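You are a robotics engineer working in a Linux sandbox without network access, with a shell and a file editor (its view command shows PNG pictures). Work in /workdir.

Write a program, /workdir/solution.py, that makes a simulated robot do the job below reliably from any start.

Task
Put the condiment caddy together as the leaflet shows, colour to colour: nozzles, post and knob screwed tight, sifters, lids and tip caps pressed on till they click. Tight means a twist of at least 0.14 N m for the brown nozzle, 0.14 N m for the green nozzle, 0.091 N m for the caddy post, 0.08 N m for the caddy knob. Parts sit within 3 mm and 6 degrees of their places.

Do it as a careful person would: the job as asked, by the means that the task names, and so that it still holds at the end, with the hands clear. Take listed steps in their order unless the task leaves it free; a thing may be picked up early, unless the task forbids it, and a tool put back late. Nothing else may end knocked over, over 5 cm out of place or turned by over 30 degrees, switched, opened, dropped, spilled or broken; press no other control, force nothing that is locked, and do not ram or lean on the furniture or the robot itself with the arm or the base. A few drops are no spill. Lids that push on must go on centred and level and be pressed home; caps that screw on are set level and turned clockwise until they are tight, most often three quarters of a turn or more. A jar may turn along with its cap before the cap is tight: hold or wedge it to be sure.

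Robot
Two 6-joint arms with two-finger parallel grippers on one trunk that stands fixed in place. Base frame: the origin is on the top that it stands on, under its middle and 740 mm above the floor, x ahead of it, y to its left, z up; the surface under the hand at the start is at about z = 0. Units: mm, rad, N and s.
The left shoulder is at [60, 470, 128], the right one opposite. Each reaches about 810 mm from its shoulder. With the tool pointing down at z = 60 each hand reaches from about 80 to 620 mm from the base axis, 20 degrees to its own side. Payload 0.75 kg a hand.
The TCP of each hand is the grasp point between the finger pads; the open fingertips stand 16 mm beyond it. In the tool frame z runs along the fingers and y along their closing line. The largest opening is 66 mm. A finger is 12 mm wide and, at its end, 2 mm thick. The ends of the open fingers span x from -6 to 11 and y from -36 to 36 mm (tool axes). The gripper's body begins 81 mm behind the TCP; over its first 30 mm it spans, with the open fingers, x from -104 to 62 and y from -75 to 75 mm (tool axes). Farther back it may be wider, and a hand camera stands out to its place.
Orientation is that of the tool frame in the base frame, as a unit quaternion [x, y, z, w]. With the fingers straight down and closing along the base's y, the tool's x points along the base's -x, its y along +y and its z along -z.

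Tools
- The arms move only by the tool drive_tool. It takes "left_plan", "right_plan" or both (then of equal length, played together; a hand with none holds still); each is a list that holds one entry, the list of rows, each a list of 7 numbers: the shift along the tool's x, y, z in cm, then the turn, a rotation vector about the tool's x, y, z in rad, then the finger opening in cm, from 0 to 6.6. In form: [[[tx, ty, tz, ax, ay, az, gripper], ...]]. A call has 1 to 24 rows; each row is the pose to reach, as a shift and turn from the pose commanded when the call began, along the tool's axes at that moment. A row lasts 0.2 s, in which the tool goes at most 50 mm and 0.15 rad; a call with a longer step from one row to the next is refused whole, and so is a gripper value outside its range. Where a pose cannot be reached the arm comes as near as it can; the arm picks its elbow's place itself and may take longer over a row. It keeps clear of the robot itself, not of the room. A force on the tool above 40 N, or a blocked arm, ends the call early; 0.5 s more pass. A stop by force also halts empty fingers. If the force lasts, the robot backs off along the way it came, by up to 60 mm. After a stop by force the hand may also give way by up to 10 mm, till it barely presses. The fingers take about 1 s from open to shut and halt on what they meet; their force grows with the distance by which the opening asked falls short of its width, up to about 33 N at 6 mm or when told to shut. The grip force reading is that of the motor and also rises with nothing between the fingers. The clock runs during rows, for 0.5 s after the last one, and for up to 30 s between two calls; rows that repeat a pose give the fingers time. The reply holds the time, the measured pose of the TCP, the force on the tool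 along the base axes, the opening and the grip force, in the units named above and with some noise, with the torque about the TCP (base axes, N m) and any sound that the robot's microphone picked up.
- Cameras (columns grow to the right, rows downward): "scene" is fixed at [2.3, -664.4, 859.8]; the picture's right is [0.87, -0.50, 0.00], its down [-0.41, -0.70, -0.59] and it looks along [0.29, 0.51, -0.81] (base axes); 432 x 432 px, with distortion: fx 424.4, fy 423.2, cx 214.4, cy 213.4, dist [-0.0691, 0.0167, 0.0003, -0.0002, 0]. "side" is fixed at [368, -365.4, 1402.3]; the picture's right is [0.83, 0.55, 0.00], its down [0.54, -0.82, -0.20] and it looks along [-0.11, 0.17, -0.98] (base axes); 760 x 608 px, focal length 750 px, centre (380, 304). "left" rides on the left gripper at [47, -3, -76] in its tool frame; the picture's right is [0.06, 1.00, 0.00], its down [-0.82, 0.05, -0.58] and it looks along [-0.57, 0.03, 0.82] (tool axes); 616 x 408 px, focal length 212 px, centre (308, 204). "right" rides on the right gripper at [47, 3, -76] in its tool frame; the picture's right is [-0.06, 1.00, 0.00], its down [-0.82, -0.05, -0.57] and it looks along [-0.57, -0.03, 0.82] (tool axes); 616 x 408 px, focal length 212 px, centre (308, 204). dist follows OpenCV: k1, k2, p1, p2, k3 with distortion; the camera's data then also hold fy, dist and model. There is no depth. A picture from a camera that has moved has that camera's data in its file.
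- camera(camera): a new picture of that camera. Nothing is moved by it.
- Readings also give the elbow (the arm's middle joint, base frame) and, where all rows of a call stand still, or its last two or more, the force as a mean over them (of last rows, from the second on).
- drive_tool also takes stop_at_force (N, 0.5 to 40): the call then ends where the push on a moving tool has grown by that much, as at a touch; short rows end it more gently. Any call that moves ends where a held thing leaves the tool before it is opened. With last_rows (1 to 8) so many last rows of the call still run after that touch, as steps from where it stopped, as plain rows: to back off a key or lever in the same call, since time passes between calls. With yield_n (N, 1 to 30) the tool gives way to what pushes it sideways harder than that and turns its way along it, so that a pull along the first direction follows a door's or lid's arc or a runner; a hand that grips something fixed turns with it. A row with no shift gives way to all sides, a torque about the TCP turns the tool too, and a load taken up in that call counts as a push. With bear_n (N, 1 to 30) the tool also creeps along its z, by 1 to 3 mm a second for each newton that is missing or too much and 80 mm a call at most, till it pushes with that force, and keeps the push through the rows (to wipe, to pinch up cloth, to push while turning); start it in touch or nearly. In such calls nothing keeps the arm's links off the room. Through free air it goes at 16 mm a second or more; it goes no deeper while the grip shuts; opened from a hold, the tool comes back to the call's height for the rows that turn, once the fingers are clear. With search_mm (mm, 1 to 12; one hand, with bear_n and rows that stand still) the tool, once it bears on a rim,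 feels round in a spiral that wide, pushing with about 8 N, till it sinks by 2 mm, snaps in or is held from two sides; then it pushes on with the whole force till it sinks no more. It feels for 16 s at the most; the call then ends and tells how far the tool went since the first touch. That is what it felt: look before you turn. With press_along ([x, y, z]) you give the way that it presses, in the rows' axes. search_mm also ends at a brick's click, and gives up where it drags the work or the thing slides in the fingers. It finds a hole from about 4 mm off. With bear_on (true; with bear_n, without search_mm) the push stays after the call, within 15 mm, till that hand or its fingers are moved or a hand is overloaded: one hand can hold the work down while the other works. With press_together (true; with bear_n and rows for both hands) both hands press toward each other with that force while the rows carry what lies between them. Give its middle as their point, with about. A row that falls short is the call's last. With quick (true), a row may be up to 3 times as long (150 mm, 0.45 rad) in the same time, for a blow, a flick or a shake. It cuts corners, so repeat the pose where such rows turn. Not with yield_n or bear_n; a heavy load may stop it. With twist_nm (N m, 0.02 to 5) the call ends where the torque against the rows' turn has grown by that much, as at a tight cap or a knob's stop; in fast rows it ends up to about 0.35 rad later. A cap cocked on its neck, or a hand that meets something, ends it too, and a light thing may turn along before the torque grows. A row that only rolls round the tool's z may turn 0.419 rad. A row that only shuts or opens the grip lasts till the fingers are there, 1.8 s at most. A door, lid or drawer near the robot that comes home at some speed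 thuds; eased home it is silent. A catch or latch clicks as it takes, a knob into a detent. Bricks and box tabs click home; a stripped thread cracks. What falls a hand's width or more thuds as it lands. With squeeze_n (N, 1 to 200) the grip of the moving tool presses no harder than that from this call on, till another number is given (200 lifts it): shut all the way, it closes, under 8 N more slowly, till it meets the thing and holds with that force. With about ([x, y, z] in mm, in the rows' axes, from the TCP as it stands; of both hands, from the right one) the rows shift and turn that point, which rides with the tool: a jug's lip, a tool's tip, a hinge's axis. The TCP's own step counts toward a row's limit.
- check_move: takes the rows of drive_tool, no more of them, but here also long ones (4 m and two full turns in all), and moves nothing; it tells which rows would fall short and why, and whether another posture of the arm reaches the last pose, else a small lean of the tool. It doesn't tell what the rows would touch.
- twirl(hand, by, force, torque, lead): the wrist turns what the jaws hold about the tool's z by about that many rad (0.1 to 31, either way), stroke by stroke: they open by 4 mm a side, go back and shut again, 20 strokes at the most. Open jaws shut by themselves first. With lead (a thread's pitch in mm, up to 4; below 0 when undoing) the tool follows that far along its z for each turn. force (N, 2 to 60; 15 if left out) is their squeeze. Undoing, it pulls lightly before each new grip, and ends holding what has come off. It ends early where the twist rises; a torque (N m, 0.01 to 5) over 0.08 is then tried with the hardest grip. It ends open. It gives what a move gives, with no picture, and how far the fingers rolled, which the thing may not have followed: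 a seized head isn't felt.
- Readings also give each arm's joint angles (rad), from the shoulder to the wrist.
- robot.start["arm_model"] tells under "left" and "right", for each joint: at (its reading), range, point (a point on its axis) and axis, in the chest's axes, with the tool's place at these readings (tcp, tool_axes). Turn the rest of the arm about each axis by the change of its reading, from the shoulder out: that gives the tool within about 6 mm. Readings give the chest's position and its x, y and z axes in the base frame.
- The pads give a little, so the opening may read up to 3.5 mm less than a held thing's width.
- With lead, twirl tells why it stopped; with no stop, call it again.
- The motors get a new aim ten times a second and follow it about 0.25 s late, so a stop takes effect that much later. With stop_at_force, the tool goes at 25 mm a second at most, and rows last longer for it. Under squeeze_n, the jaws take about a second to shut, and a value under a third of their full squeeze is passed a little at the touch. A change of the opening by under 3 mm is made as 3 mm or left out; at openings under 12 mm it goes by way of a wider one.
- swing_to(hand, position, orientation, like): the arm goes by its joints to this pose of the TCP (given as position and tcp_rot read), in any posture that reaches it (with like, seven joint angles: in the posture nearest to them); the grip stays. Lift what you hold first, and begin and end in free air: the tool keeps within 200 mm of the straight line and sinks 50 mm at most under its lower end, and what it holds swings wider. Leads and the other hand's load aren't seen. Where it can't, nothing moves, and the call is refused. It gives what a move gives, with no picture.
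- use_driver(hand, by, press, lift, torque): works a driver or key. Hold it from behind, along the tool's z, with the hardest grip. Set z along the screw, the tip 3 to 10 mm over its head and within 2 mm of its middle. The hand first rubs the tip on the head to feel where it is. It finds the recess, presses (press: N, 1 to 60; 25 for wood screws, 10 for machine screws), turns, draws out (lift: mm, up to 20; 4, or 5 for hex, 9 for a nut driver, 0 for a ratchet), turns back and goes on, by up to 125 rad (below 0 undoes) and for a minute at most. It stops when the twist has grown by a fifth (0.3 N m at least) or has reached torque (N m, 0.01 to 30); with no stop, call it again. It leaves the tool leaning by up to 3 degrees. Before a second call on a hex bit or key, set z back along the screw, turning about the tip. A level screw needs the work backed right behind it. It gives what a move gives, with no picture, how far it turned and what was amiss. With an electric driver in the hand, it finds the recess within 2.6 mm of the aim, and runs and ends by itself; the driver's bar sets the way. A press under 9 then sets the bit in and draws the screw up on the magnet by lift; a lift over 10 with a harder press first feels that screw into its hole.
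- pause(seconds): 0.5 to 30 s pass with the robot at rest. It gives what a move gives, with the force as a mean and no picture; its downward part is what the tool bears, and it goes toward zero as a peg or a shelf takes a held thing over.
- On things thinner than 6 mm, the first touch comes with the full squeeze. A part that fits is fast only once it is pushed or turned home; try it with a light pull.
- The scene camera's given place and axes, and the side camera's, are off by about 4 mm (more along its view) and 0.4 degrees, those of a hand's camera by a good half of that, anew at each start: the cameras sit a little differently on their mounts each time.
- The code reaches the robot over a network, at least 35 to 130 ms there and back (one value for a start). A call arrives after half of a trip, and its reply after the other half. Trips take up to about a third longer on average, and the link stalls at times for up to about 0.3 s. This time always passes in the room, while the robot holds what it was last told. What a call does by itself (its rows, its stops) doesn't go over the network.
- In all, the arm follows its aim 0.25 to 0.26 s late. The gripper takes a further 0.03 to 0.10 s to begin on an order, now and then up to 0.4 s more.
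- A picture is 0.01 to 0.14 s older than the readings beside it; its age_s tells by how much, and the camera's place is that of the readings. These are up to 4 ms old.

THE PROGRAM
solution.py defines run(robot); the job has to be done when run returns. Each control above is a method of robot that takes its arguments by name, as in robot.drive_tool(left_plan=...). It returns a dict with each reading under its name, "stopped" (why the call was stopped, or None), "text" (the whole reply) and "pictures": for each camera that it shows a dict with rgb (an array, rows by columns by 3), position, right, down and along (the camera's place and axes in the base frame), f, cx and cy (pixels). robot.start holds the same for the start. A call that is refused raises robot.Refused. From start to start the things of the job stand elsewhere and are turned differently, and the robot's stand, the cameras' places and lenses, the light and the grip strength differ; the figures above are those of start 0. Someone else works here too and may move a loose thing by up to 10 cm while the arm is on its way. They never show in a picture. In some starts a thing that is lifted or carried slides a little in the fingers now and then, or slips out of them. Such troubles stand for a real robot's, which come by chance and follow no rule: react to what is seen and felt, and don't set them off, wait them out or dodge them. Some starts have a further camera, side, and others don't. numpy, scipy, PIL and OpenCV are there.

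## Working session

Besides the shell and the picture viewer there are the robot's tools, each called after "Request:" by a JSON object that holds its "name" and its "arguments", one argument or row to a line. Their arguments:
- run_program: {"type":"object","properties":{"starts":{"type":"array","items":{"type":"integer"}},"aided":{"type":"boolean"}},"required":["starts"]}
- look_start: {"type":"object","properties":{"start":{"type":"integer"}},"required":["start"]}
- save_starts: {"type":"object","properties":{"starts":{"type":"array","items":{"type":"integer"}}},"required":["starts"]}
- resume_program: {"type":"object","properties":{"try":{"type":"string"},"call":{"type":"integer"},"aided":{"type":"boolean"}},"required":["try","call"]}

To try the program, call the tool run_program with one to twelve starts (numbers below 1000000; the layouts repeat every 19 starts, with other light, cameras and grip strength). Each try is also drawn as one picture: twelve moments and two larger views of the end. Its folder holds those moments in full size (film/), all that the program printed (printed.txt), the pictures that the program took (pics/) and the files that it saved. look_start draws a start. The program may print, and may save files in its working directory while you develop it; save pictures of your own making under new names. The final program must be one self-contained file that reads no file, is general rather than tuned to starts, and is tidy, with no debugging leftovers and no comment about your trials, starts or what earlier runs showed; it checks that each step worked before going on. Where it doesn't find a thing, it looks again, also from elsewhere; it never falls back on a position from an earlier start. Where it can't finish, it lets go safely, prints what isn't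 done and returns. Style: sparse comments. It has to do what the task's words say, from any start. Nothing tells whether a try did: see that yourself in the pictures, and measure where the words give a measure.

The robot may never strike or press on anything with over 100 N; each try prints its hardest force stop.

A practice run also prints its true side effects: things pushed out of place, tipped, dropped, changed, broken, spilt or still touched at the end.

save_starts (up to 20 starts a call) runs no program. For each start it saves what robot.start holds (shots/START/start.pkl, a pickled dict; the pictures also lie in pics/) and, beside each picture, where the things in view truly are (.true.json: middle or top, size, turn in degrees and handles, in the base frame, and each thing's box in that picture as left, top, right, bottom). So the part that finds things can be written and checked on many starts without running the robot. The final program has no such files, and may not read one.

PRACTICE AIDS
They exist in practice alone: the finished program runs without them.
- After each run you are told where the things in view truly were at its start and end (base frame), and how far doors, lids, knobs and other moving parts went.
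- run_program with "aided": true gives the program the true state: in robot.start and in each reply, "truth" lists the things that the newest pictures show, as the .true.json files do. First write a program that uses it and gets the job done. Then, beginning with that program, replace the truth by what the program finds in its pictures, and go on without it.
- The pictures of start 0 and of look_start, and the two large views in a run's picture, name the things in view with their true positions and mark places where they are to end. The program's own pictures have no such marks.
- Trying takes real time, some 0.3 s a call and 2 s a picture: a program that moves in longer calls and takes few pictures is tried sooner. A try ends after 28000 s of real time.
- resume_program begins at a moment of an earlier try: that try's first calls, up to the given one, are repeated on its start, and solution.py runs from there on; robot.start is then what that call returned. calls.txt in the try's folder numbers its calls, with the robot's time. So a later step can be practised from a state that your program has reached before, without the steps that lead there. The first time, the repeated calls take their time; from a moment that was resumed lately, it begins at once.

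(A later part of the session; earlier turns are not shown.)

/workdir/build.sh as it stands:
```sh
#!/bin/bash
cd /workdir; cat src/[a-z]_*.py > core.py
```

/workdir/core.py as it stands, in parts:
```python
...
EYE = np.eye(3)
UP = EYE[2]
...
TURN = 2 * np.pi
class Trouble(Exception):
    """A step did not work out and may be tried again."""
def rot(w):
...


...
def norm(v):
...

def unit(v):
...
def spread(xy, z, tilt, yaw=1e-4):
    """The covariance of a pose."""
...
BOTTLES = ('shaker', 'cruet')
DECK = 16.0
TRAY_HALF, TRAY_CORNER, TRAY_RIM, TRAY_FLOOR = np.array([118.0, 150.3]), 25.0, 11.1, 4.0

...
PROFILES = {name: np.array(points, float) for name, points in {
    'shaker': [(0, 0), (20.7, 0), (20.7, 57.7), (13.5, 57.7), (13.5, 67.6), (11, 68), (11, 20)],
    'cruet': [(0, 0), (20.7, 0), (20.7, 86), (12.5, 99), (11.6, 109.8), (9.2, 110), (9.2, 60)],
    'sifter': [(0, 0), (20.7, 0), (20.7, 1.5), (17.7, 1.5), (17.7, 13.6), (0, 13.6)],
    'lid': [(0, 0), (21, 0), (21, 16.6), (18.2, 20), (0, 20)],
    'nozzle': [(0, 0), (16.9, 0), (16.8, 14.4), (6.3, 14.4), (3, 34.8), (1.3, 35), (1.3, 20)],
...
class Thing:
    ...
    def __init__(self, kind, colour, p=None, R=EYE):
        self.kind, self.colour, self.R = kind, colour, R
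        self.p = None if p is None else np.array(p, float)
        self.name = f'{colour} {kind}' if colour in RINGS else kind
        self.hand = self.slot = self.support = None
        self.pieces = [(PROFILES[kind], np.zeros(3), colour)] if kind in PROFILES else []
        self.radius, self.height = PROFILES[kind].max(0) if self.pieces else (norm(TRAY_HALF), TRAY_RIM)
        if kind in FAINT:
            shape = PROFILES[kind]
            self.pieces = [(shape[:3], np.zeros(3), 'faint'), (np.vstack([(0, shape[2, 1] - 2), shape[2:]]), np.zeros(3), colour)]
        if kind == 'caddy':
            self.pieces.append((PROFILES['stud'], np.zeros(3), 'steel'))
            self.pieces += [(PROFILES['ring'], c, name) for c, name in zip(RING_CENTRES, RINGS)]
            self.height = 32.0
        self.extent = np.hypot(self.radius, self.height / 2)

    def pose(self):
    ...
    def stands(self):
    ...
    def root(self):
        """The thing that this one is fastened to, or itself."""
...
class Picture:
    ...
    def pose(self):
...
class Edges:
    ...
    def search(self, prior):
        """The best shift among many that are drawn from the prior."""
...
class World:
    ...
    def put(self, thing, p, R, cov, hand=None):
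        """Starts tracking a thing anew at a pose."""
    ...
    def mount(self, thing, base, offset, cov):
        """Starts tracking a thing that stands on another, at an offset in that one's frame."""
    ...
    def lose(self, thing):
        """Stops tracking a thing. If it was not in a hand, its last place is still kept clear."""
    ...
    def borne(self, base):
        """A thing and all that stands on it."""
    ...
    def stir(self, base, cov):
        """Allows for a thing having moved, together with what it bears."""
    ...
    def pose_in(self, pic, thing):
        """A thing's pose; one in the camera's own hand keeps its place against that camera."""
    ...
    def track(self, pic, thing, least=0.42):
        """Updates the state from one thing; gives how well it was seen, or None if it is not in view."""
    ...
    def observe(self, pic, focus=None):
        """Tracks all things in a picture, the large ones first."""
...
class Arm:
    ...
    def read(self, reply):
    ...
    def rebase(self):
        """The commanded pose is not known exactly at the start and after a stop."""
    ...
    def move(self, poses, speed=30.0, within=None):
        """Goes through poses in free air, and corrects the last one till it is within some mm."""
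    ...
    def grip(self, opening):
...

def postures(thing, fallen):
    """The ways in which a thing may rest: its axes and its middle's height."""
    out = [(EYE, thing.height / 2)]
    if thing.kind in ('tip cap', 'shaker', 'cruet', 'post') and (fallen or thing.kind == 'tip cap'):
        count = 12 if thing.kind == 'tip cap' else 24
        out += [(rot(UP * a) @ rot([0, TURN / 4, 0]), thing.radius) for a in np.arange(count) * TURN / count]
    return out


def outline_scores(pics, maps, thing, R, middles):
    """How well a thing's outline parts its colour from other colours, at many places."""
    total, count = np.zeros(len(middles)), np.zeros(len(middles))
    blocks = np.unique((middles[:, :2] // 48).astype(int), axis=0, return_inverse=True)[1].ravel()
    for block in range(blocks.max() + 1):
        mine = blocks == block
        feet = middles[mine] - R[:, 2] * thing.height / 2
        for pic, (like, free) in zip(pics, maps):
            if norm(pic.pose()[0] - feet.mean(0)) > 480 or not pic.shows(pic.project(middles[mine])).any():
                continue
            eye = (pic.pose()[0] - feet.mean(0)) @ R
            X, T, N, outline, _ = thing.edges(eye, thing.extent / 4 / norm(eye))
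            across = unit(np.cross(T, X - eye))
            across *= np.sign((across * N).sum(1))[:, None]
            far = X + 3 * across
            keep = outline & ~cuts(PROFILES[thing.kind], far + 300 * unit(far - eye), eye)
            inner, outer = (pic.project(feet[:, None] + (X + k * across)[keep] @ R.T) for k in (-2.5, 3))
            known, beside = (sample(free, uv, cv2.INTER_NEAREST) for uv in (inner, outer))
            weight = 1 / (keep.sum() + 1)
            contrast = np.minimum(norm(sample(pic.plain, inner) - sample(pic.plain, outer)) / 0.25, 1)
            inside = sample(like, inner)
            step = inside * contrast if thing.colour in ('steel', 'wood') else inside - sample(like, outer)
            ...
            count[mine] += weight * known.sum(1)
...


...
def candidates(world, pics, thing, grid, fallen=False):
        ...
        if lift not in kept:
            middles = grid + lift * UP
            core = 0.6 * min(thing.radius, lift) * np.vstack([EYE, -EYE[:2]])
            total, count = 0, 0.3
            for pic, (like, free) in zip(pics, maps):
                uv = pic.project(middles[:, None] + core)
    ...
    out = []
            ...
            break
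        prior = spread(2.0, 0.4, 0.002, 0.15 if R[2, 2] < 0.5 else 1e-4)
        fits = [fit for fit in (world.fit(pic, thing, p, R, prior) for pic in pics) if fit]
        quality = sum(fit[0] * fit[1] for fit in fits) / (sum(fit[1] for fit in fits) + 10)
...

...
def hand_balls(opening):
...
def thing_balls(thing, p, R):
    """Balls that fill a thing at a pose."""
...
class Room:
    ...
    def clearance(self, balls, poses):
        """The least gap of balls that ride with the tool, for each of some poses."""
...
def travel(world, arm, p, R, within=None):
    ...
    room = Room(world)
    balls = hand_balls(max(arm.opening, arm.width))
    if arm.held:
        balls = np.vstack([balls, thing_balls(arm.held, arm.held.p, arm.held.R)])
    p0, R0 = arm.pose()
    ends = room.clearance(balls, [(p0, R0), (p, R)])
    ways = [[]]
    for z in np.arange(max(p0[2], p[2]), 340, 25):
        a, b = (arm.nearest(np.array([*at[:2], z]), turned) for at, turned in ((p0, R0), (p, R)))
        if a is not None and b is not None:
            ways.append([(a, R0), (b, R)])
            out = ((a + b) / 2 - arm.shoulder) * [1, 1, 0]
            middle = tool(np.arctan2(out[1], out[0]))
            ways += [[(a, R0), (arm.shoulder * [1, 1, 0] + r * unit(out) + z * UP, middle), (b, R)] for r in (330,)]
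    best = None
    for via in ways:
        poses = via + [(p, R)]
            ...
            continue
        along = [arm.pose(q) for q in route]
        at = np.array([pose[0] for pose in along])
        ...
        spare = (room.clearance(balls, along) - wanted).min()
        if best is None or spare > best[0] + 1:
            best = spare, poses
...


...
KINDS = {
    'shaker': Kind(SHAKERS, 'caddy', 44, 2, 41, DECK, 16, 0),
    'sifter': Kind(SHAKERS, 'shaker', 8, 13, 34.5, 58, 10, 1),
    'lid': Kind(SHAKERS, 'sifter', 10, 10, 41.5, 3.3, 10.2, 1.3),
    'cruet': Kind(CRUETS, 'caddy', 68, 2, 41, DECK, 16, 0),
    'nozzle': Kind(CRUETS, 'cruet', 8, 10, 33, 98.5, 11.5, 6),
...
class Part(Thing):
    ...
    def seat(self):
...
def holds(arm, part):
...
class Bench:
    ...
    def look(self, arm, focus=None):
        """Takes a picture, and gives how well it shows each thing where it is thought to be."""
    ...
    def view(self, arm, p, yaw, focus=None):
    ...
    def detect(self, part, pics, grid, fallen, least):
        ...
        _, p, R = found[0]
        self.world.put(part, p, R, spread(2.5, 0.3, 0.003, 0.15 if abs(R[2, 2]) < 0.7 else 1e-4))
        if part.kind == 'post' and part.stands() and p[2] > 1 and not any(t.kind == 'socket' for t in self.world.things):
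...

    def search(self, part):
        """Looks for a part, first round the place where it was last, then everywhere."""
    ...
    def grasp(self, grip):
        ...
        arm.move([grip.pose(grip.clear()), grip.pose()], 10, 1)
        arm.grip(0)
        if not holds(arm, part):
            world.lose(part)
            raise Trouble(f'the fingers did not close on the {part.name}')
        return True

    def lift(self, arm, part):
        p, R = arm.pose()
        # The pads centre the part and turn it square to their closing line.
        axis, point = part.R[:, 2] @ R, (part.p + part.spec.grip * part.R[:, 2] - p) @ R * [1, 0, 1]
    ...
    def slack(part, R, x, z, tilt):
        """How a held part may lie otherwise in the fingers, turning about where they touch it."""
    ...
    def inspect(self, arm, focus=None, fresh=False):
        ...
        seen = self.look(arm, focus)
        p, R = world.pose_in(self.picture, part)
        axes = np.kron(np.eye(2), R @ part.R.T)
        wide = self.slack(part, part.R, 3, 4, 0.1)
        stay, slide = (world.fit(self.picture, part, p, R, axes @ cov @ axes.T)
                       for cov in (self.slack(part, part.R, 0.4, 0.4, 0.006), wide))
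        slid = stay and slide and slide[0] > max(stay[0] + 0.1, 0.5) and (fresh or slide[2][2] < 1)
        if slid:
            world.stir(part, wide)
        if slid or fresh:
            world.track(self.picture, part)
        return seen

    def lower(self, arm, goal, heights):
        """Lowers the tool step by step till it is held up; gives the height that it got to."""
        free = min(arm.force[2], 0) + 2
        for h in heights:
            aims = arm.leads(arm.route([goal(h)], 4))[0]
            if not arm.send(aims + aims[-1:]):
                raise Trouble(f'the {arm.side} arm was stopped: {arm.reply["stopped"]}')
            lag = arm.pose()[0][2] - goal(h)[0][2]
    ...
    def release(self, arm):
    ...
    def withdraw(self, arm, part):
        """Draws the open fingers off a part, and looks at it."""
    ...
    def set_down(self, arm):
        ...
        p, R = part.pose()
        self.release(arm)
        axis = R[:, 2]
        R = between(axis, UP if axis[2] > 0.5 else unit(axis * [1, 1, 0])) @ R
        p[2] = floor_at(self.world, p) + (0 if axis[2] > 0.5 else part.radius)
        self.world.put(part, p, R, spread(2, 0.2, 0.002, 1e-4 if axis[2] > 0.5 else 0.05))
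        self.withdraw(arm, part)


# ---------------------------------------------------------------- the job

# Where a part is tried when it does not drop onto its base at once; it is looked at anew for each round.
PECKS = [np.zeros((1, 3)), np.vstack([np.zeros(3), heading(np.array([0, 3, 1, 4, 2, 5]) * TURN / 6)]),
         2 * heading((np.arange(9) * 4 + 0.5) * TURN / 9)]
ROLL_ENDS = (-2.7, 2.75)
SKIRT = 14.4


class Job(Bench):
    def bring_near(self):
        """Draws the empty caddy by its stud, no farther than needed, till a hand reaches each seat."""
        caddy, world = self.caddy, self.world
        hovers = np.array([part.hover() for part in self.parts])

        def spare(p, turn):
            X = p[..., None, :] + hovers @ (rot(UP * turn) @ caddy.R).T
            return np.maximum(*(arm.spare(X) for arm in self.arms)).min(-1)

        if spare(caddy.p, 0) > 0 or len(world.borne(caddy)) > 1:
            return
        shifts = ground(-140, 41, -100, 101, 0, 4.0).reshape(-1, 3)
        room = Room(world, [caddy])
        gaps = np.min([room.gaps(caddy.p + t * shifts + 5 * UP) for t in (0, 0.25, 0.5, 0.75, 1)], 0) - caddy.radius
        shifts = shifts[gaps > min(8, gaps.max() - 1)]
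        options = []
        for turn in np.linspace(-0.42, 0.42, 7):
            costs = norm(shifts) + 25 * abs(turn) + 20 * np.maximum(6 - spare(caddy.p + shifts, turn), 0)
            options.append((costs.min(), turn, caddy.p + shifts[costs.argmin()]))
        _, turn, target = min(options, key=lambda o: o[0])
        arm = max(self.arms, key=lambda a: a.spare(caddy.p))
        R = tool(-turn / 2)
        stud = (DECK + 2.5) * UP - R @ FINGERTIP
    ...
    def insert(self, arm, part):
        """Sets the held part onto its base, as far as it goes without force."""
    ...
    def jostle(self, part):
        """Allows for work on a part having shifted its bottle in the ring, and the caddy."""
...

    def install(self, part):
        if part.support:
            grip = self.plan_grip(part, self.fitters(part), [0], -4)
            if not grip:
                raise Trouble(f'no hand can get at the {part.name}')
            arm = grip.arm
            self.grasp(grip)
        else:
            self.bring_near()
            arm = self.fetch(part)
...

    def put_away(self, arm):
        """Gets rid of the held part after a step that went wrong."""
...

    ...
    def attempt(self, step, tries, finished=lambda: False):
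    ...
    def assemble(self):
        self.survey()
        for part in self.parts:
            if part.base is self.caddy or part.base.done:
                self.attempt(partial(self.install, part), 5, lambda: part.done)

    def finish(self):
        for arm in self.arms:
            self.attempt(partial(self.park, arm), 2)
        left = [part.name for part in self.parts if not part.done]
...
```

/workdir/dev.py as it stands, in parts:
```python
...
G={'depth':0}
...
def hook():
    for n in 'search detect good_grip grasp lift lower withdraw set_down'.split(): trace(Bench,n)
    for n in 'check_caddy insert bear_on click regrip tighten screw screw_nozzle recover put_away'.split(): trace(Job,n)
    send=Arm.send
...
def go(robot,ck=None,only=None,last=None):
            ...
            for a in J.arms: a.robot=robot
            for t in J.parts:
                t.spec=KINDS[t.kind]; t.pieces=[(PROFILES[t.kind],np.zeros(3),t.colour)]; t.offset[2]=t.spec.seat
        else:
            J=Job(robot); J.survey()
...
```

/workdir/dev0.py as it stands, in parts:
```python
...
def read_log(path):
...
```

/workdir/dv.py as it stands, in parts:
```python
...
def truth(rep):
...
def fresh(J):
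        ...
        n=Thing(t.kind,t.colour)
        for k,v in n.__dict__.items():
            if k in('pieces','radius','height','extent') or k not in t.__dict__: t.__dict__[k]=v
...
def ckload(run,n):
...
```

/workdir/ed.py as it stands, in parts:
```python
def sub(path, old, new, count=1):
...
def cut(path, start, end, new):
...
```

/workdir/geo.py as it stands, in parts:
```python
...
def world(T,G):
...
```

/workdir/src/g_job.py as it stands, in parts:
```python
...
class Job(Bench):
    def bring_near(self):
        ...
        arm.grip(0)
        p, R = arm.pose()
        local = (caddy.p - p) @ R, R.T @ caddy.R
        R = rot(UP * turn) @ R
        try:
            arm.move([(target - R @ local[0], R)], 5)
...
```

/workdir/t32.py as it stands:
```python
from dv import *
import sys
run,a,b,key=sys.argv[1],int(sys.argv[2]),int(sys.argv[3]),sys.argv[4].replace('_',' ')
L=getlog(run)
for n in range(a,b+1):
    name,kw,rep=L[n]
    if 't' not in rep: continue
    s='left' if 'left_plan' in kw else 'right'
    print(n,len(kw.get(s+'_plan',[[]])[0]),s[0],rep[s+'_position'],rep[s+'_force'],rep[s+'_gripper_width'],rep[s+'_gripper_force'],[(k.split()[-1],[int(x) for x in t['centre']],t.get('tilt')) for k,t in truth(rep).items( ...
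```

View /workdir/v/m.png

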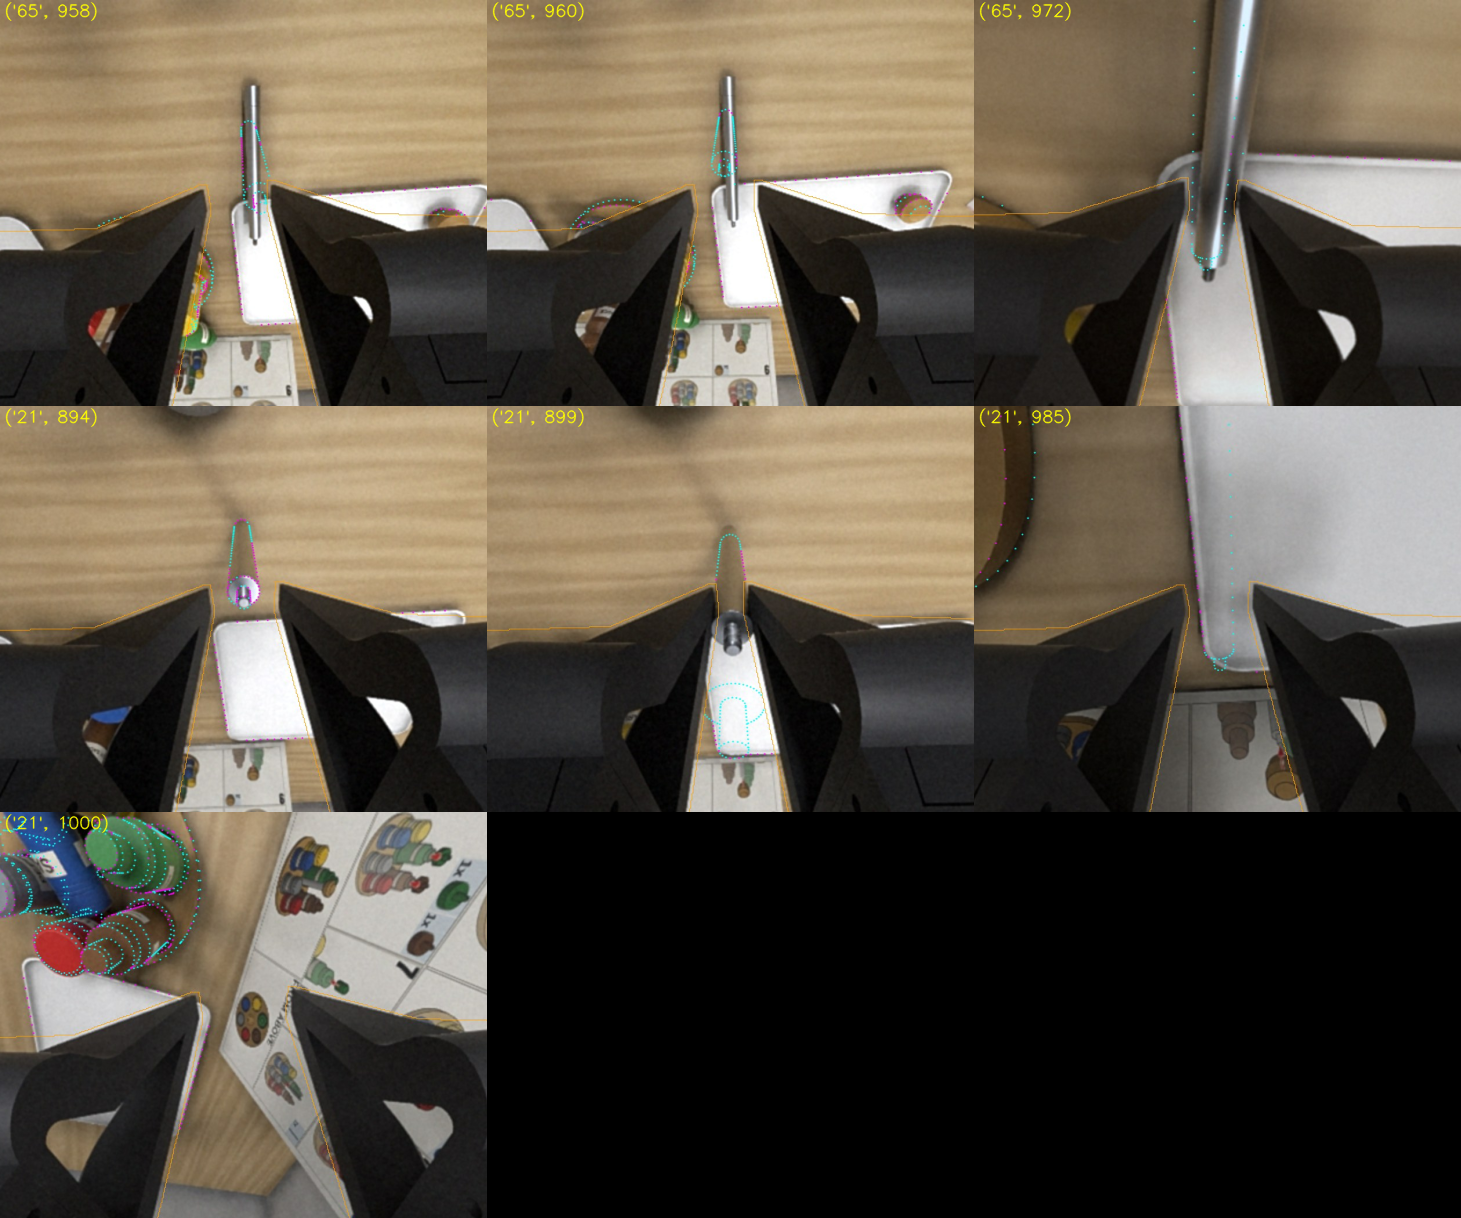

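```bash
cd /workdir; python3 t32.py 025_start21 800 805 zzz; python3 t32.py 025_start21 895 901 zzz; python3 t32.py 025_start21 175 181 yellow_sif;  python3 t32.py 025_start42 426 432 grey_sif; cat > t33.py <<'E'
from dv import *
import glob
# slides in the fingers, from the truth
for run in sorted(glob.glob('runs/02[2-9]*')+glob.glob('runs/03*')):
    try: L=read_log(run)
    except Exception as e: continue
    last=None; out=[]
    for n,(name,kw,rep) in enumerate(L):
        if 'left_position' not in rep or not rep.get('truth'): continue
        if last is not None and name=='drive_tool':
            for s in('left','right'):
                if last[s+'_gripper_force']>8 and kw.get(s+'_plan') and kw[s+'_plan'][0][-1][-1]==0 and last[s+'_gripper_width']>5:
                    T0,T1=truth(last),truth(rep); p=np.array(last[s+'_position']); p1=np.array(rep[s+'_position'])
                    c=[(norm(np.array(t['centre'])-p),k) for k,t in T0.items() if k in T1]
                    if not c: continue
                    d,k=min(c)
                    if d>25 or norm(p1-p)<15: continue
                    dz=(T1[k]['centre'][2]-p1[2])-(T0[k]['centre'][2]-p[2])
                    if dz<-3.2 and T0[k].get('tilt',0)<20 and T1[k].get('tilt',0)<20: out.append((n,k,round(dz,1),round(norm(p1-p)),rep[s+'_gripper_width']))
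        last=rep
    print(run,out)
E
OMP_NUM_THREADS=1 python3 t33.py | cut -c1-600
```

```text
800 9 r [424.8, -311.1, 122.3] [0.6, 1.1, 1.4] 27.6 0.0 []
801 2 r [424.8, -311.1, 121.3] [0.7, 1.3, 5.4] 13.6 32.5 []
802 6 r [425.0, -312.5, 162.1] [0.3, 0.4, -2.5] 13.6 31.4 []
804 24 r [329.6, -203.3, 235.2] [-1.9, -2.0, -2.9] 13.6 31.7 []
805 12 r [333.3, -152.9, 211.1] [2.9, 2.7, 1.8] 13.6 32.1 []
895 9 r [134.4, 27.4, 118.2] [1.1, 1.1, 1.8] 28.0 0.1 []
896 1 r [135.3, 26.1, 118.3] [1.0, 6.0, 0.3] 28.0 0.1 []
897 2 r [135.4, 25.0, 118.7] [0.4, 2.4, -0.3] 13.6 32.1 []
898 6 r [136.1, 24.7, 159.5] [0.1, 0.7, -2.4] 13.6 32.2 []
900 24 r [273.4, -101.5, 239.2] [3.2, 4.9, 1.8] 13.6 31.9 []
901 11 r [333.4, -156.0, 215.4] [2.8, 3.6, 0.0] 13.6 32.0 []
175 1 l [350.5, 100.4, 24.2] [3.2, -2.7, -0.7] 47.6 0.0 [('sifter', [350, 100, 11], 0)]
176 2 l [350.2, 100.2, 24.7] [2.9, -3.1, 0.0] 34.4 32.1 [('sifter', [350, 100, 11], 0)]
177 3 l [350.8, 99.7, 46.1] [0.0, 0.9, -2.5] 34.4 31.5 [('sifter', [350, 99, 32], 0)]
179 20 l [162.6, -61.4, 48.0] [0.5, -1.7, 1.6] 34.4 30.5 [('sifter', [162, -64, 30], 2)]
181 3 l [163.1, -60.8, 31.9] [0.3, -1.2, 1.4] 34.4 31.4 [('sifter', [163, -64, 14], 0)]
426 1 r [157.0, -54.8, 19.4] [1.6, 0.4, -1.9] 50.3 0.0 [('sifter', [159, -63, 7], 0)]
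427 2 r [157.1, -54.5, 20.5] [-0.3, -1.3, -1.3] 34.3 33.2 [('sifter', [158, -63, 7], 0)]
428 4 r [156.8, -54.3, 42.8] [0.2, 0.0, -2.6] 34.3 32.8 [('sifter', [158, -63, 30], 0)]
430 11 r [290.2, -152.6, 134.7] [1.4, 2.4, -0.1] 34.3 32.7 [('sifter', [288, -159, 117], 0)]
432 3 r [286.1, -149.3, 115.8] [1.0, -0.4, 1.5] 34.3 33.2 [('sifter', [284, -156, 98], 1)]
runs/022_start15 []
runs/022_start5 []
runs/022_start7 []
runs/023_start0 [(608, 'green cruet', np.float64(-6.0), 257, 40.5)]
runs/023_start15 [(136, 'grey shaker', np.float64(-4.9), 257, 40.5), (626, 'blue lid', np.float64(-3.2), 265, 41.3)]
runs/023_start5 [(800, 'brown nozzle', np.float64(-4.0), 447, 32.2)]
runs/023_start7 []
runs/024_start1 []
runs/024_start11 []
runs/024_start3 []
runs/024_start6 []
runs/025_start21 [(179, 'yellow sifter', np.float64(-3.9), 248, 34.4)]
runs/025_start42 [(430, 'grey sifter', np.float64(-4.9), 189, 34.3)]
runs/025_start65 []
runs/025_start85 []
```

```bash
cd /workdir; sed -n 40,70p dv.py; cp -r src src_v2; python3 - <<'E'
from ed import *
sub('f',"'shaker', 8, 13, 34.5","'shaker', 8, 14.5, 34.5")
sub('f',"'sifter', 10, 10, 41.5","'sifter', 10, 11, 41.5")
sub('f',"""        arm.grip(0)
        if not holds(arm, part):
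            world.lose(part)
""","""        arm.grip(0)
        if part.kind == 'sifter' and arm.width > part.spec.width + 3.5:
            # The fingertips have met its flange.
            arm.grip(grip.opening)
            arm.move([grip.pose(2)], within=1)
            arm.grip(0)
        if not holds(arm, part):
            world.lose(part)
""")
cut('f',"        p, R = world.pose_in(self.picture, part)\n        axes = np.kron","        return seen\n","""        p, R = world.pose_in(self.picture, part)
        axes = R @ part.R.T
        down = axes @ unit(-UP @ axes * [1, 0, 1])

        def fit(drop, cov):
            both = np.kron(np.eye(2), axes)
            quality, _, shift = (world.fit(self.picture, part, p + drop * down, R, both @ cov @ both.T) or (0, 0, p))[:3]
            return quality * (fresh or drop + shift[:3] @ down > -1), drop

        wide = self.slack(part, part.R, 3, 4, 0.1)
        stay, _ = fit(0, self.slack(part, part.R, 0.4, 0.4, 0.006))
        slide, drop = max(fit(drop, wide) for drop in np.arange(0, part.height * abs(R[2, 2]) / 4 + 1, 5))
        slid = slide > max(stay + 0.1, 0.5)
        if slid:
            part.p = part.p + drop * down @ axes
            world.stir(part, wide)
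        if slid or fresh:
            world.track(self.picture, part)
""")
E
./build.sh; cat > t34.py <<'E'
from dv import *
import glob,sys
# replay inspect on stored looks with a held part
def test(run,n,verbose=False):
    J,pic,T=ckload(run,n); arm=pic.arm; part=arm.held
    if not part: return
    W=J.world; W.observe(pic)
    p,R=W.pose_in(pic,part); axes=R@part.R.T; down=axes@unit(-UP@axes*[1,0,1]); both=np.kron(np.eye(2),axes)
    wide=J.slack(part,part.R,3,4,.1); st=W.fit(pic,part,p,R,both@J.slack(part,part.R,.4,.4,.006)@both.T)
    o=[]
    for d in np.arange(0,part.height*abs(R[2,2])/4+1,5):
        f=W.fit(pic,part,p+d*down,R,both@wide@both.T)
        o.append((round(f[0],2),round(d+f[2][:3]@down,1),round(f[1])) if f else (0,0,0))
    st=st[0] if st else 0
    if verbose or max(o)[0]>st+.05: print(run,n,part.name,'stay %.2f'%st,'SLID' if max(o)[0]>max(st+.1,.5) else '',' '.join(f'{a:.2f}@{b}({c})' for a,b,c in o))
if len(sys.argv)>2:
    for n in sys.argv[2:]: test(sys.argv[1],int(n),True)
else:
    for f in sorted(glob.glob(f'runs/{sys.argv[1]}/ck/*look.ck')): test(sys.argv[1],int(f.split('/')[-1][:4]))
E
export OMP_NUM_THREADS=1; python3 t34.py 025_start21 803 806 808 813 871 899 902 904;python3 t34.py 025_start65 841 844 846
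```

```text
            if k in('pieces','radius','height','extent') or k not in t.__dict__: t.__dict__[k]=v
        if t in J.parts: t.spec=KINDS[t.kind]
def looks(run):
    return sorted(int(f.split('/')[-1][:4]) for f in glob.glob(f'runs/{run}/ck/* look.ck'))
def ckload(run,n):
    L=getlog(run); J=pickle.load(open(f'runs/{run}/ck/{n:04d} look.ck','rb')); fresh(J)
    side=L[n][1]['camera']; arm=J.arms[side=='right']
    pic=Picture(arm,dec(L[n][2]['pictures'][side])); pic.q=arm.q
    T={}
    for k in range(max(n-0,0),n+1): T.update(truth(L[k][2]))
    return J,pic,T
025_start21 803 post stay 0.41 SLID 0.46@2.3(65) 0.50@5.1(65) 0.41@11.2(58) 0.72@20.7(51) 0.74@21.2(50) 0.71@21.9(52) 0.50@28.0(44) 0.41@34.8(38) 0.44@40.3(37)
025_start21 806 post stay 0.13 SLID 0.14@-1.3(67) 0.13@2.9(72) 0.24@14.3(53) 0.64@20.5(49) 0.65@21.0(48) 0.61@22.6(49) 0.61@23.2(49) 0.37@35.9(36) 0.37@38.6(36)
025_start21 808 post stay 0.11 SLID 0.17@2.0(60) 0.14@4.5(63) 0.35@14.6(51) 0.51@19.7(50) 0.61@21.0(48) 0.61@21.6(48) 0.59@23.0(47) 0.30@36.2(30) 0.25@39.7(33)
025_start21 813 post stay 0.11 SLID 0.17@2.6(61) 0.15@4.7(64) 0.40@15.9(52) 0.64@20.3(50) 0.65@20.7(49) 0.65@21.2(49) 0.62@21.9(47) 0.31@35.9(31) 0.32@39.8(33)
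025_start21 871 post stay 0.30 SLID 0.19@-1.3(80) 0.27@1.6(75) 0.48@14.0(52) 0.76@18.7(51) 0.81@19.2(49) 0.77@19.6(52) 0.51@27.2(47) 0.47@31.9(45) 0.34@38.8(35)
025_start21 899 post stay 0.34 SLID 0.34@-1.7(58) 0.31@7.0(50) 0.37@11.7(46) 0.32@19.1(45) 0.30@18.6(52) 0.50@29.5(41) 0.82@34.1(39) 0.82@34.9(39) 0.82@36.2(38)
025_start21 902 post stay 0.13 SLID 0.14@-1.5(72) 0.19@6.9(56) 0.25@12.5(51) 0.25@15.7(50) 0.24@18.7(51) 0.56@30.3(40) 0.69@33.5(41) 0.67@34.3(40) 0.67@35.2(39)
025_start21 904 post stay 0.09 SLID 0.15@1.0(58) 0.19@6.9(54) 0.25@12.6(49) 0.29@17.4(44) 0.37@21.9(47) 0.49@29.4(40) 0.59@32.0(35) 0.60@34.4(36) 0.56@36.6(34)
025_start65 841 post stay 0.66  0.69@-0.2(69) 0.62@0.6(68) 0.41@6.1(66) 0.35@11.8(59) 0.42@18.2(46) 0.40@26.2(41) 0.45@31.5(35) 0.40@35.4(35) 0.44@39.8(35)
025_start65 844 post stay 0.54  0.55@-0.2(68) 0.53@0.6(69) 0.39@11.5(53) 0.40@13.4(51) 0.45@17.5(45) 0.38@24.2(39) 0.33@30.3(38) 0.36@33.9(33) 0.33@39.7(37)
025_start65 846 post stay 0.18  0.23@1.1(67) 0.23@1.8(65) 0.19@6.5(63) 0.20@12.6(58) 0.22@16.4(55) 0.27@22.2(47) 0.33@29.5(39) 0.36@35.3(34) 0.36@40.6(35)
```

```bash
cd /workdir; export OMP_NUM_THREADS=1; (for r in 025_start42 025_start85 024_start1 024_start11; do python3 t34.py $r; done > v/a.txt 2>&1 &  for r in 025_start65 023_start0 024_start3 024_start6; do python3 t34.py $r; done > v/b.txt 2>&1; wait); cat v/a.txt v/b.txt | cut -c1-200
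```

```text
025_start42 307 red sifter stay 0.84  0.90@0.9(73)
025_start42 360 grey sifter stay 0.53  0.60@1.1(70)
025_start42 431 grey sifter stay 0.39 SLID 0.71@3.8(58)
025_start42 589 grey lid stay 0.59 SLID 0.77@-2.1(67) 0.77@-2.1(67)
025_start42 591 grey lid stay 0.63 SLID 0.75@-1.9(65) 0.75@-1.9(66)
025_start42 877 green tip cap stay 0.41 SLID 0.64@0.5(57)
025_start42 1091 knob stay 0.58  0.64@-0.8(60) 0.63@-0.6(59)
025_start85 325 blue sifter stay 0.82  0.91@0.7(70)
025_start85 438 grey lid stay 0.76  0.81@-0.9(63) 0.80@-0.8(63)
025_start85 715 green tip cap stay 0.87  0.93@-1.1(31)
025_start85 762 brown tip cap stay 0.49 SLID 0.66@-1.0(31)
024_start1 128 green tip cap stay 0.64 SLID 0.81@0.1(32) 0.80@0.4(32)
024_start1 264 knob stay 0.66  0.72@-0.9(60) 0.72@-0.8(60)
024_start11 238 post stay 0.73  0.79@1.2(66) 0.78@1.4(69) 0.38@10.0(52) 0.38@14.1(47) 0.53@19.1(42) 0.46@24.7(37) 0.45@28.3(35) 0.37@33.9(33) 0.37@39.3(31)
024_start11 240 post stay 0.71  0.74@1.2(67) 0.77@1.4(69) 0.38@10.6(53) 0.37@14.3(48) 0.46@20.1(40) 0.39@25.8(35) 0.37@30.9(31) 0.32@36.2(31) 0.31@40.6(30)
025_start65 495 blue lid stay 0.69  0.75@-1.3(58) 0.75@-1.2(58)
025_start65 808 brown tip cap stay 0.77  0.84@-0.2(31) 0.83@0.2(31)
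025_start65 810 brown tip cap stay 0.80  0.87@-1.2(23) 0.84@0.4(22)
025_start65 846 post stay 0.18  0.23@1.1(67) 0.23@1.8(65) 0.19@6.5(63) 0.20@12.6(58) 0.22@16.4(55) 0.27@22.2(47) 0.33@29.5(39) 0.36@35.3(34) 0.36@40.6(35)
025_start65 851 post stay 0.14  0.20@-2.4(67) 0.19@1.5(66) 0.21@8.0(61) 0.20@11.6(57) 0.20@17.8(51) 0.23@21.3(48) 0.35@31.9(35) 0.35@35.7(34) 0.31@40.4(35)
025_start65 881 post stay 0.12  0.19@-1.8(67) 0.18@2.2(68) 0.18@5.9(62) 0.20@12.5(57) 0.21@16.8(54) 0.23@22.7(44) 0.26@30.1(38) 0.33@35.2(34) 0.31@39.4(32)
025_start65 939 post stay 0.24  0.34@-2.0(54) 0.26@7.5(54) 0.24@8.9(58) 0.24@14.3(57) 0.22@19.7(51) 0.19@24.8(47) 0.25@30.1(43) 0.28@36.0(40) 0.33@41.4(31)
023_start0 407 yellow lid stay 0.40 SLID 0.73@2.9(89) 0.71@2.9(87)
023_start0 511 grey lid stay 0.63  0.68@-1.2(85) 0.69@-1.1(87)
023_start0 513 grey lid stay 0.69 SLID 0.82@-1.7(72) 0.83@-1.7(71)
023_start0 609 green cruet stay 0.22 SLID 0.72@4.9(123) 0.72@4.9(122) 0.72@4.9(123) 0.72@4.9(122) 0.35@20.3(94) 0.31@22.7(94)
023_start0 619 green cruet stay 0.22 SLID 0.73@4.8(123) 0.73@4.8(122) 0.73@4.9(122) 0.73@4.9(122) 0.35@20.3(93) 0.31@27.7(92)
023_start0 651 green cruet stay 0.48  0.54@0.2(98)
024_start3 177 green tip cap stay 0.52  0.52@-1.2(32) 0.59@1.6(41)
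024_start3 194 green tip cap stay 0.84  0.90@-1.3(30) 0.88@0.5(29)
024_start3 196 green tip cap stay 0.36 SLID 0.79@1.2(20) 0.79@1.7(19)
024_start3 298 knob stay 0.77  0.84@-0.9(62) 0.84@-0.9(62)
024_start3 321 knob stay 0.55  0.65@-1.3(60) 0.64@-1.0(60)
024_start3 324 knob stay 0.62  0.67@-1.4(45) 0.67@-1.2(45)
024_start6 159 green tip cap stay 0.74 SLID 0.85@-1.6(34)
```

```bash
cd /workdir; python3 - <<'E'
import glob,re,collections
D=collections.defaultdict(list)
for f in sorted(glob.glob('runs/02[345]*/log.txt')):
    last=None
    for l in open(f):
        if 'LOOK' in l: last=eval(l[l.index('{'):])
        m=re.search(r'\d\s+([a-z ]+) seated',l)
        if m: D[m.group(1)].append(last.get(m.group(1),-1))
for k,v in D.items(): print(k,sorted(v))
E
```

```text
yellow shaker [0.57, 0.63, 0.64, 0.68, 0.68, 0.68, 0.69, 0.73]
red shaker [0.59, 0.6, 0.67, 0.7, 0.71, 0.73, 0.73, 0.76]
grey shaker [0.62, 0.63, 0.64, 0.66, 0.67, 0.68, 0.71, 0.72]
blue shaker [0.54, 0.57, 0.61, 0.62, 0.64, 0.64, 0.65, 0.66]
yellow sifter [0.75, 0.76, 0.76, 0.8, 0.8, 0.81, 0.82, 0.82]
red sifter [0.72, 0.75, 0.75, 0.75, 0.77, 0.78, 0.79, 0.81]
grey sifter [0.67, 0.7, 0.72, 0.75, 0.76, 0.78, 0.78, 0.8]
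blue sifter [0.77, 0.79, 0.8, 0.8, 0.81, 0.81, 0.81, 0.83]
yellow lid [0.38, 0.46, 0.46, 0.47, 0.75, 0.76, 0.78, 0.84]
red lid [0.6, 0.6, 0.76, 0.77, 0.79, 0.84, 0.85, 0.87]
grey lid [0.47, 0.48, 0.64, 0.65, 0.71, 0.72, 0.73, 0.77]
blue lid [0.21, 0.51, 0.58, 0.75, 0.77, 0.78, 0.79, 0.81]
green cruet [0.54, 0.55, 0.59, 0.69, 0.72, 0.72, 0.73, 0.73, 0.74, 0.74, 0.75, 0.77]
brown cruet [0.52, 0.54, 0.61, 0.61, 0.62, 0.68, 0.71]
green nozzle [0.33, 0.76, 0.78, 0.79, 0.79, 0.8, 0.8, 0.81, 0.81, 0.83, 0.84, 0.86]
brown nozzle [0.55, 0.56, 0.57, 0.73, 0.74, 0.8]
green tip cap [0.55, 0.58, 0.62, 0.68, 0.69, 0.7, 0.7, 0.7, 0.71]
brown tip cap [0.48, 0.59, 0.66, 0.66, 0.68, 0.69]
post [0.72, 0.75, 0.77, 0.81, 0.81, 0.83]
knob [0.56, 0.64, 0.68, 0.69, 0.76, 0.77]
```

```bash
cd /workdir; python3 - <<'E'
from ed import *
sub('f',"return quality * (fresh or drop + shift[:3] @ down > -1), drop","return quality * (fresh or drop + shift[:3] @ down > -1) - drop / 600, drop")
# dip
sub('f','''        p, R = arm.pose()
        past = p - (clear_of''','''        p, R = arm.pose()
        # A part may cling to a pad; a short dip strips it off.
        self.lower(arm, lambda h: (p + h * UP, R), [-3])
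        past = p - (clear_of''')
# travel allowance
cut('e',"    balls = hand_balls(max(arm.opening","    ways = [[]]","""    p0, R0 = arm.pose()
    balls, slid = hand_balls(max(arm.opening, arm.width)), None
    if arm.held:
        load = thing_balls(arm.held, arm.held.p, arm.held.R)
        balls, slid = np.vstack([balls, load]), load - np.r_[UP @ R0 * arm.held.height / 5, 0]

    def margin(balls, along, most):
        gaps, at = room.clearance(balls, along), np.array([pose[0] for pose in along])
        # Near the ends no more room can be asked for than there is.
        return (gaps - np.minimum(most, np.minimum(gaps[0] + norm(at - p0) / 8, gaps[-1] + norm(at - p) / 8) - 1.5)).min()

""")
cut('e',"        along = [arm.pose(q) for q in route]","        if best is None or spare","""        along = [(p0, R0)] + [arm.pose(q) for q in route]
        spare = margin(balls, along, 16)
        if arm.held:
            spare = min(spare, margin(slid, along, 3) / 4)
""")
# extent as a property
sub('a',"""        self.extent = np.hypot(self.radius, self.height / 2)
""","""
    @property
    def extent(self):
        return np.hypot(self.radius, self.height / 2)
""")
# postures
cut('d',"def postures(","def outline_scores",'''def postures(thing, fallen):
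    """The ways in which a thing may rest: its axes and its middle's height."""
    out = [(EYE, thing.height / 2)]
    if thing.kind == 'tip cap' or fallen and thing.height > 30:
        count = 12 if thing.height < 50 else 24
        out += [(rot(UP * a) @ rot([0, TURN / 4, 0]), thing.radius) for a in np.arange(count) * TURN / count]
    return out


def resting(thing, R, xy):
    """How far a thing may be from where it was found; a long one that lies may be propped up on a rim."""
    if R[2, 2] > 0.7:
        return spread(xy, 0.3, 0.002)
    return spread(xy, 4, 0.07, 0.15) if thing.height > 50 else spread(xy, 0.3, 0.002, 0.15)


''')
sub('d',"""            middles = grid + lift * UP
""","""            middles = grid + lift * UP
            if R[2, 2] < 0.7 and thing.height > 50:
                middles[grid[:, 2] == DECK, 2] += RING_TOP - DECK
""")
sub('d',"""        prior = spread(2.0, 0.4, 0.002, 0.15 if R[2, 2] < 0.5 else 1e-4)
        fits = [fit for fit in (world.fit(pic, thing, p, R, prior) for pic in pics) if fit]""","""        fits = [fit for fit in (world.fit(pic, thing, p, R, resting(thing, R, 2)) for pic in pics) if fit]""")
sub('a',"DECK = 16.0\n","DECK, RING_TOP = 16.0, 32.0\n")
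sub('a',"self.height = 32.0","self.height = RING_TOP")
sub('f',"self.world.put(part, p, R, spread(2.5, 0.3, 0.003, 0.15 if abs(R[2, 2]) < 0.7 else 1e-4))","self.world.put(part, p, R, resting(part, R, 2.5))")
E
grep -n "def install" -A32 src/g_job.py >/dev/null; sed -i "s/for k,v in n.__dict__.items():/t.__dict__.pop('extent',0)\n        for k,v in n.__dict__.items():/" dv.py; sed -n 36,44p dv.py
```

```text
    J.world.__dict__.setdefault('lost',set()); J.__dict__.setdefault('blocked',[])
    for t in J.world.things+J.parts:
        n=Thing(t.kind,t.colour)
        t.__dict__.pop('extent',0)
        for k,v in n.__dict__.items():
            if k in('pieces','radius','height','extent') or k not in t.__dict__: t.__dict__[k]=v
        if t in J.parts: t.spec=KINDS[t.kind]
def looks(run):
    return sorted(int(f.split('/')[-1][:4]) for f in glob.glob(f'runs/{run}/ck/* look.ck'))
```

```bash
cd /workdir; python3 - <<'E'
from ed import *
cut('g',"        self.release(arm)\n        seen = self.withdraw(arm, part)","    def put_away",'''        self.release(arm)
        if self.in_place(arm, part, self.withdraw(arm, part)):
            part.done = True
        elif part.kind in BOTTLES:
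            self.world.lose(part)
            raise Trouble(f'the {part.name} does not stand in its ring')
        elif part.root().kind in BOTTLES:
            self.stand_up(part.root())

    def in_place(self, arm, part, seen):
        """Whether the last look, or one of two more from above, shows a part on its seat."""
        z = max([part.p[2] + part.height + 70] + [t.p[2] + t.height + 35 for t in self.world.borne(self.caddy)])
        for yaw in (0, 1.3):
            if (seen[part] or 0) < 0.38:
                seen = self.view(arm, [*part.p[:2], z], yaw, part)
        return (seen[part] or 0) >= 0.38 and norm((part.p - part.seat())[:2]) < 5

    def stand_up(self, bottle):
        """Stands a fallen bottle in its ring again, as one thing with the parts on it."""
        print(f'Setback: the {bottle.name} is not seen in its ring.')
        world, stack = self.world, self.world.borne(bottle)
        plain = bottle.pieces, bottle.height
        bottle.pieces = [(shape, at + t.home - bottle.home, colour) for t in stack for shape, at, colour in t.pieces]
        bottle.height = stack[-1].home[2] + stack[-1].height - DECK
        for part in stack:
            world.lose(part)
            part.done = False
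        world.lost -= set(stack[1:])
        self.attempt(partial(self.install, bottle), 3, lambda: bottle.done)
        if bottle.done:
            bottle.pieces, bottle.height = plain
            for part in stack[1:]:
                world.mount(part, part.base, part.offset, spread(0.2, 0.4, 0.003))
                part.done = True

    def review(self):
        """Looks over the caddy for bottles that have fallen since they were put in."""
        arm = max(self.arms, key=lambda a: a.spare(self.caddy.p))
        seen = self.view(arm, self.caddy.p + [30, 0, 290], 0)
        for bottle in self.parts:
            if bottle.kind in BOTTLES and bottle.done and not self.in_place(arm, self.world.borne(bottle)[-1], seen):
                self.stand_up(bottle)

''')
sub('g','''    def install(self, part):
        if part.support:
''','''    def install(self, part):
        if part not in self.world.things:
            self.search(part)
            if part.kind in BOTTLES and part.stands() and norm(part.p - part.seat()) < 5:
                self.world.mount(part, part.base, part.offset, spread(1.5, 0.15, 0.002))
                part.done = True
                return
        if part.support:
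''')
sub('g','''        for part in self.parts:
            if part.base is self.caddy or part.base.done:
                self.attempt(partial(self.install, part), 5, lambda: part.done)
''','''        for part in self.parts:
            if part.kind == 'post':
                self.attempt(self.review, 2)
            if part.base is self.caddy or part.base.done:
                self.attempt(partial(self.install, part), 5, lambda: part.done)
        self.attempt(self.review, 2)
''')
E
./build.sh; sed -i "s/for n in 'check_caddy insert/for n in 'review stand_up in_place check_caddy insert/" dev.py
cat > t35.py <<'E'
import sys; sys.path.insert(0,'/workdir')
import dev, pickle, numpy as np
from core import *
from dv import fresh, truth
def run(robot):
    def exp(J):
        W=J.world; arm=J.arms[1]; lid=arm.held
        for a in J.arms: a.read(robot.start); a.rebase()
        arm.opening=0
        W.mount(lid,lid.base,lid.offset,spread(.2,.4,.003)); J.jostle(lid); lid.done=True
        def show(): print([(k,t['centre'],t.get('tilt')) for k,t in dev.G['robot'].truth.items() if 'blue' in k])
        J.release(arm); show()
        if MODE=='fall':
            p,R=arm.pose(); arm.move([(p+22*UP,R),(p+52*UP,R)],14); seen=J.look(arm,lid)
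        else: seen=J.withdraw(arm,lid)
        show()
        ok=J.in_place(arm,lid,seen); print(ok)
        if not ok: J.stand_up(lid.root())
        show(); print(lid.done)
    dev.go(robot,ck='/workdir/runs/025_start65/ck/0501 look.ck',only=exp)
E
(echo "MODE='dip'"; cat t35.py) > solution.py
python3 - <<'E'
from ed import *
sub('dev.py',"""            for t in J.parts:
                t.spec=KINDS[t.kind]; t.pieces=[(PROFILES[t.kind],np.zeros(3),t.colour)]; t.offset[2]=t.spec.seat
""","""            import dv; dv.fresh(J)
""")
E
```

```text
(no output)
```

Request:
{"name": "resume_program", "arguments": {
  "try": "025_start65",
  "call": 513,
  "aided": true
}}

```text
start 65: the program ran to its end; ended at 596 s after 5 calls; force stops 0; side effects: none; picture: runs/028_start65/film.png
truly, at the start (base frame, mm): condiment caddy middle [339.0, -145.0, 16.0], turned -91.0 degrees; blue salt shaker middle [424.0, 240.0, 38.0], turned -102.0 degrees; grey pepper shaker middle [424.0, -380.0, 38.0], turned -78.0 degrees; brown soy sauce cruet middle [424.0, -450.0, 59.0], turned -114.0 degrees; red chilli shaker middle [425.0, 164.0, 38.0], turned -6.0 degrees; yellow garlic shaker middle [350.0, -520.0, 38.0], turned -78.0 degrees; green vinegar cruet middle [415.0, 37.0, 59.0], turned -114.0 degrees; blue sifter middle [276.0, -380.0, 11.0], turned 90.0 degrees; blue shaker lid middle [276.0, 100.0, 14.0], turned 90.0 degrees; grey sifter middle [276.0, 170.0, 11.0], turned 90.0 degrees; grey shaker lid middle [350.0, -310.0, 14.0], turned 90.0 degrees; brown nozzle middle [276.0, 30.0, 22.0], turned 90.0 degrees; brown tip cap middle [276.0, -450.0, 17.0], turned 90.0 degrees; red sifter middle [350.0, -450.0, 11.0], turned 90.0 degrees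; red shaker lid middle [276.0, -310.0, 14.0], turned 90.0 degrees; yellow sifter middle [350.0, 100.0, 11.0], turned 90.0 degrees
truly, at the end (base frame, mm): condiment caddy middle [339.0, -145.0, 16.0], turned -91.0 degrees; blue salt shaker middle [288.0, -115.0, 50.0], turned -58.0 degrees; grey pepper shaker middle [286.0, -174.0, 50.0], turned -17.0 degrees; brown soy sauce cruet middle [424.0, -450.0, 59.0], turned -114.0 degrees; red chilli shaker middle [339.0, -205.0, 50.0], turned 9.0 degrees; yellow garlic shaker middle [340.0, -85.0, 50.0], turned -80.0 degrees; green vinegar cruet middle [415.0, 37.0, 59.0], turned -114.0 degrees; blue shaker lid middle [288.0, -115.0, 87.0], turned 133.0 degrees; grey shaker lid middle [286.0, -174.0, 87.0], turned 135.0 degrees; brown nozzle middle [276.0, 30.0, 22.0], turned 90.0 degrees; brown tip cap middle [276.0, -450.0, 17.0], turned 90.0 degrees; red sifter middle [339.0, -205.0, 81.0], turned 122.0 degrees; red shaker lid middle [339.0, -205.0, 87.0], turned 119.0 degrees; yellow sifter middle [340.0, -85.0, 81.0], turned 164.0 degrees; yellow shaker lid middle [340.0, -85.0, 87.0], turned 61.0 degrees; green nozzle middle [350.0, -380.0, 22.0], turned 90.0 degrees
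[('blue shaker', [286.0, -113.0, 51.0], 3), ('blue sifter', [285.0, -111.0, 82.0], 3), ('blue lid', [285.0, -111.0, 89.0], 3)]
[('blue shaker', [288.0, -115.0, 50.0], 0), ('blue sifter', [288.0, -115.0, 81.0], 0), ('blue lid', [288.0, -115.0, 87.0], 0)]
True
[('blue shaker', [288.0, -115.0, 50.0], 0), ('blue sifter', [288.0, -115.0, 81.0], 0), ('blue lid', [288.0, -115.0, 87.0], 0)]
True
cpu 1
```

```bash
cd /workdir; (echo "MODE='fall'"; cat t35.py) > solution.py
```

```text
(no output)
```

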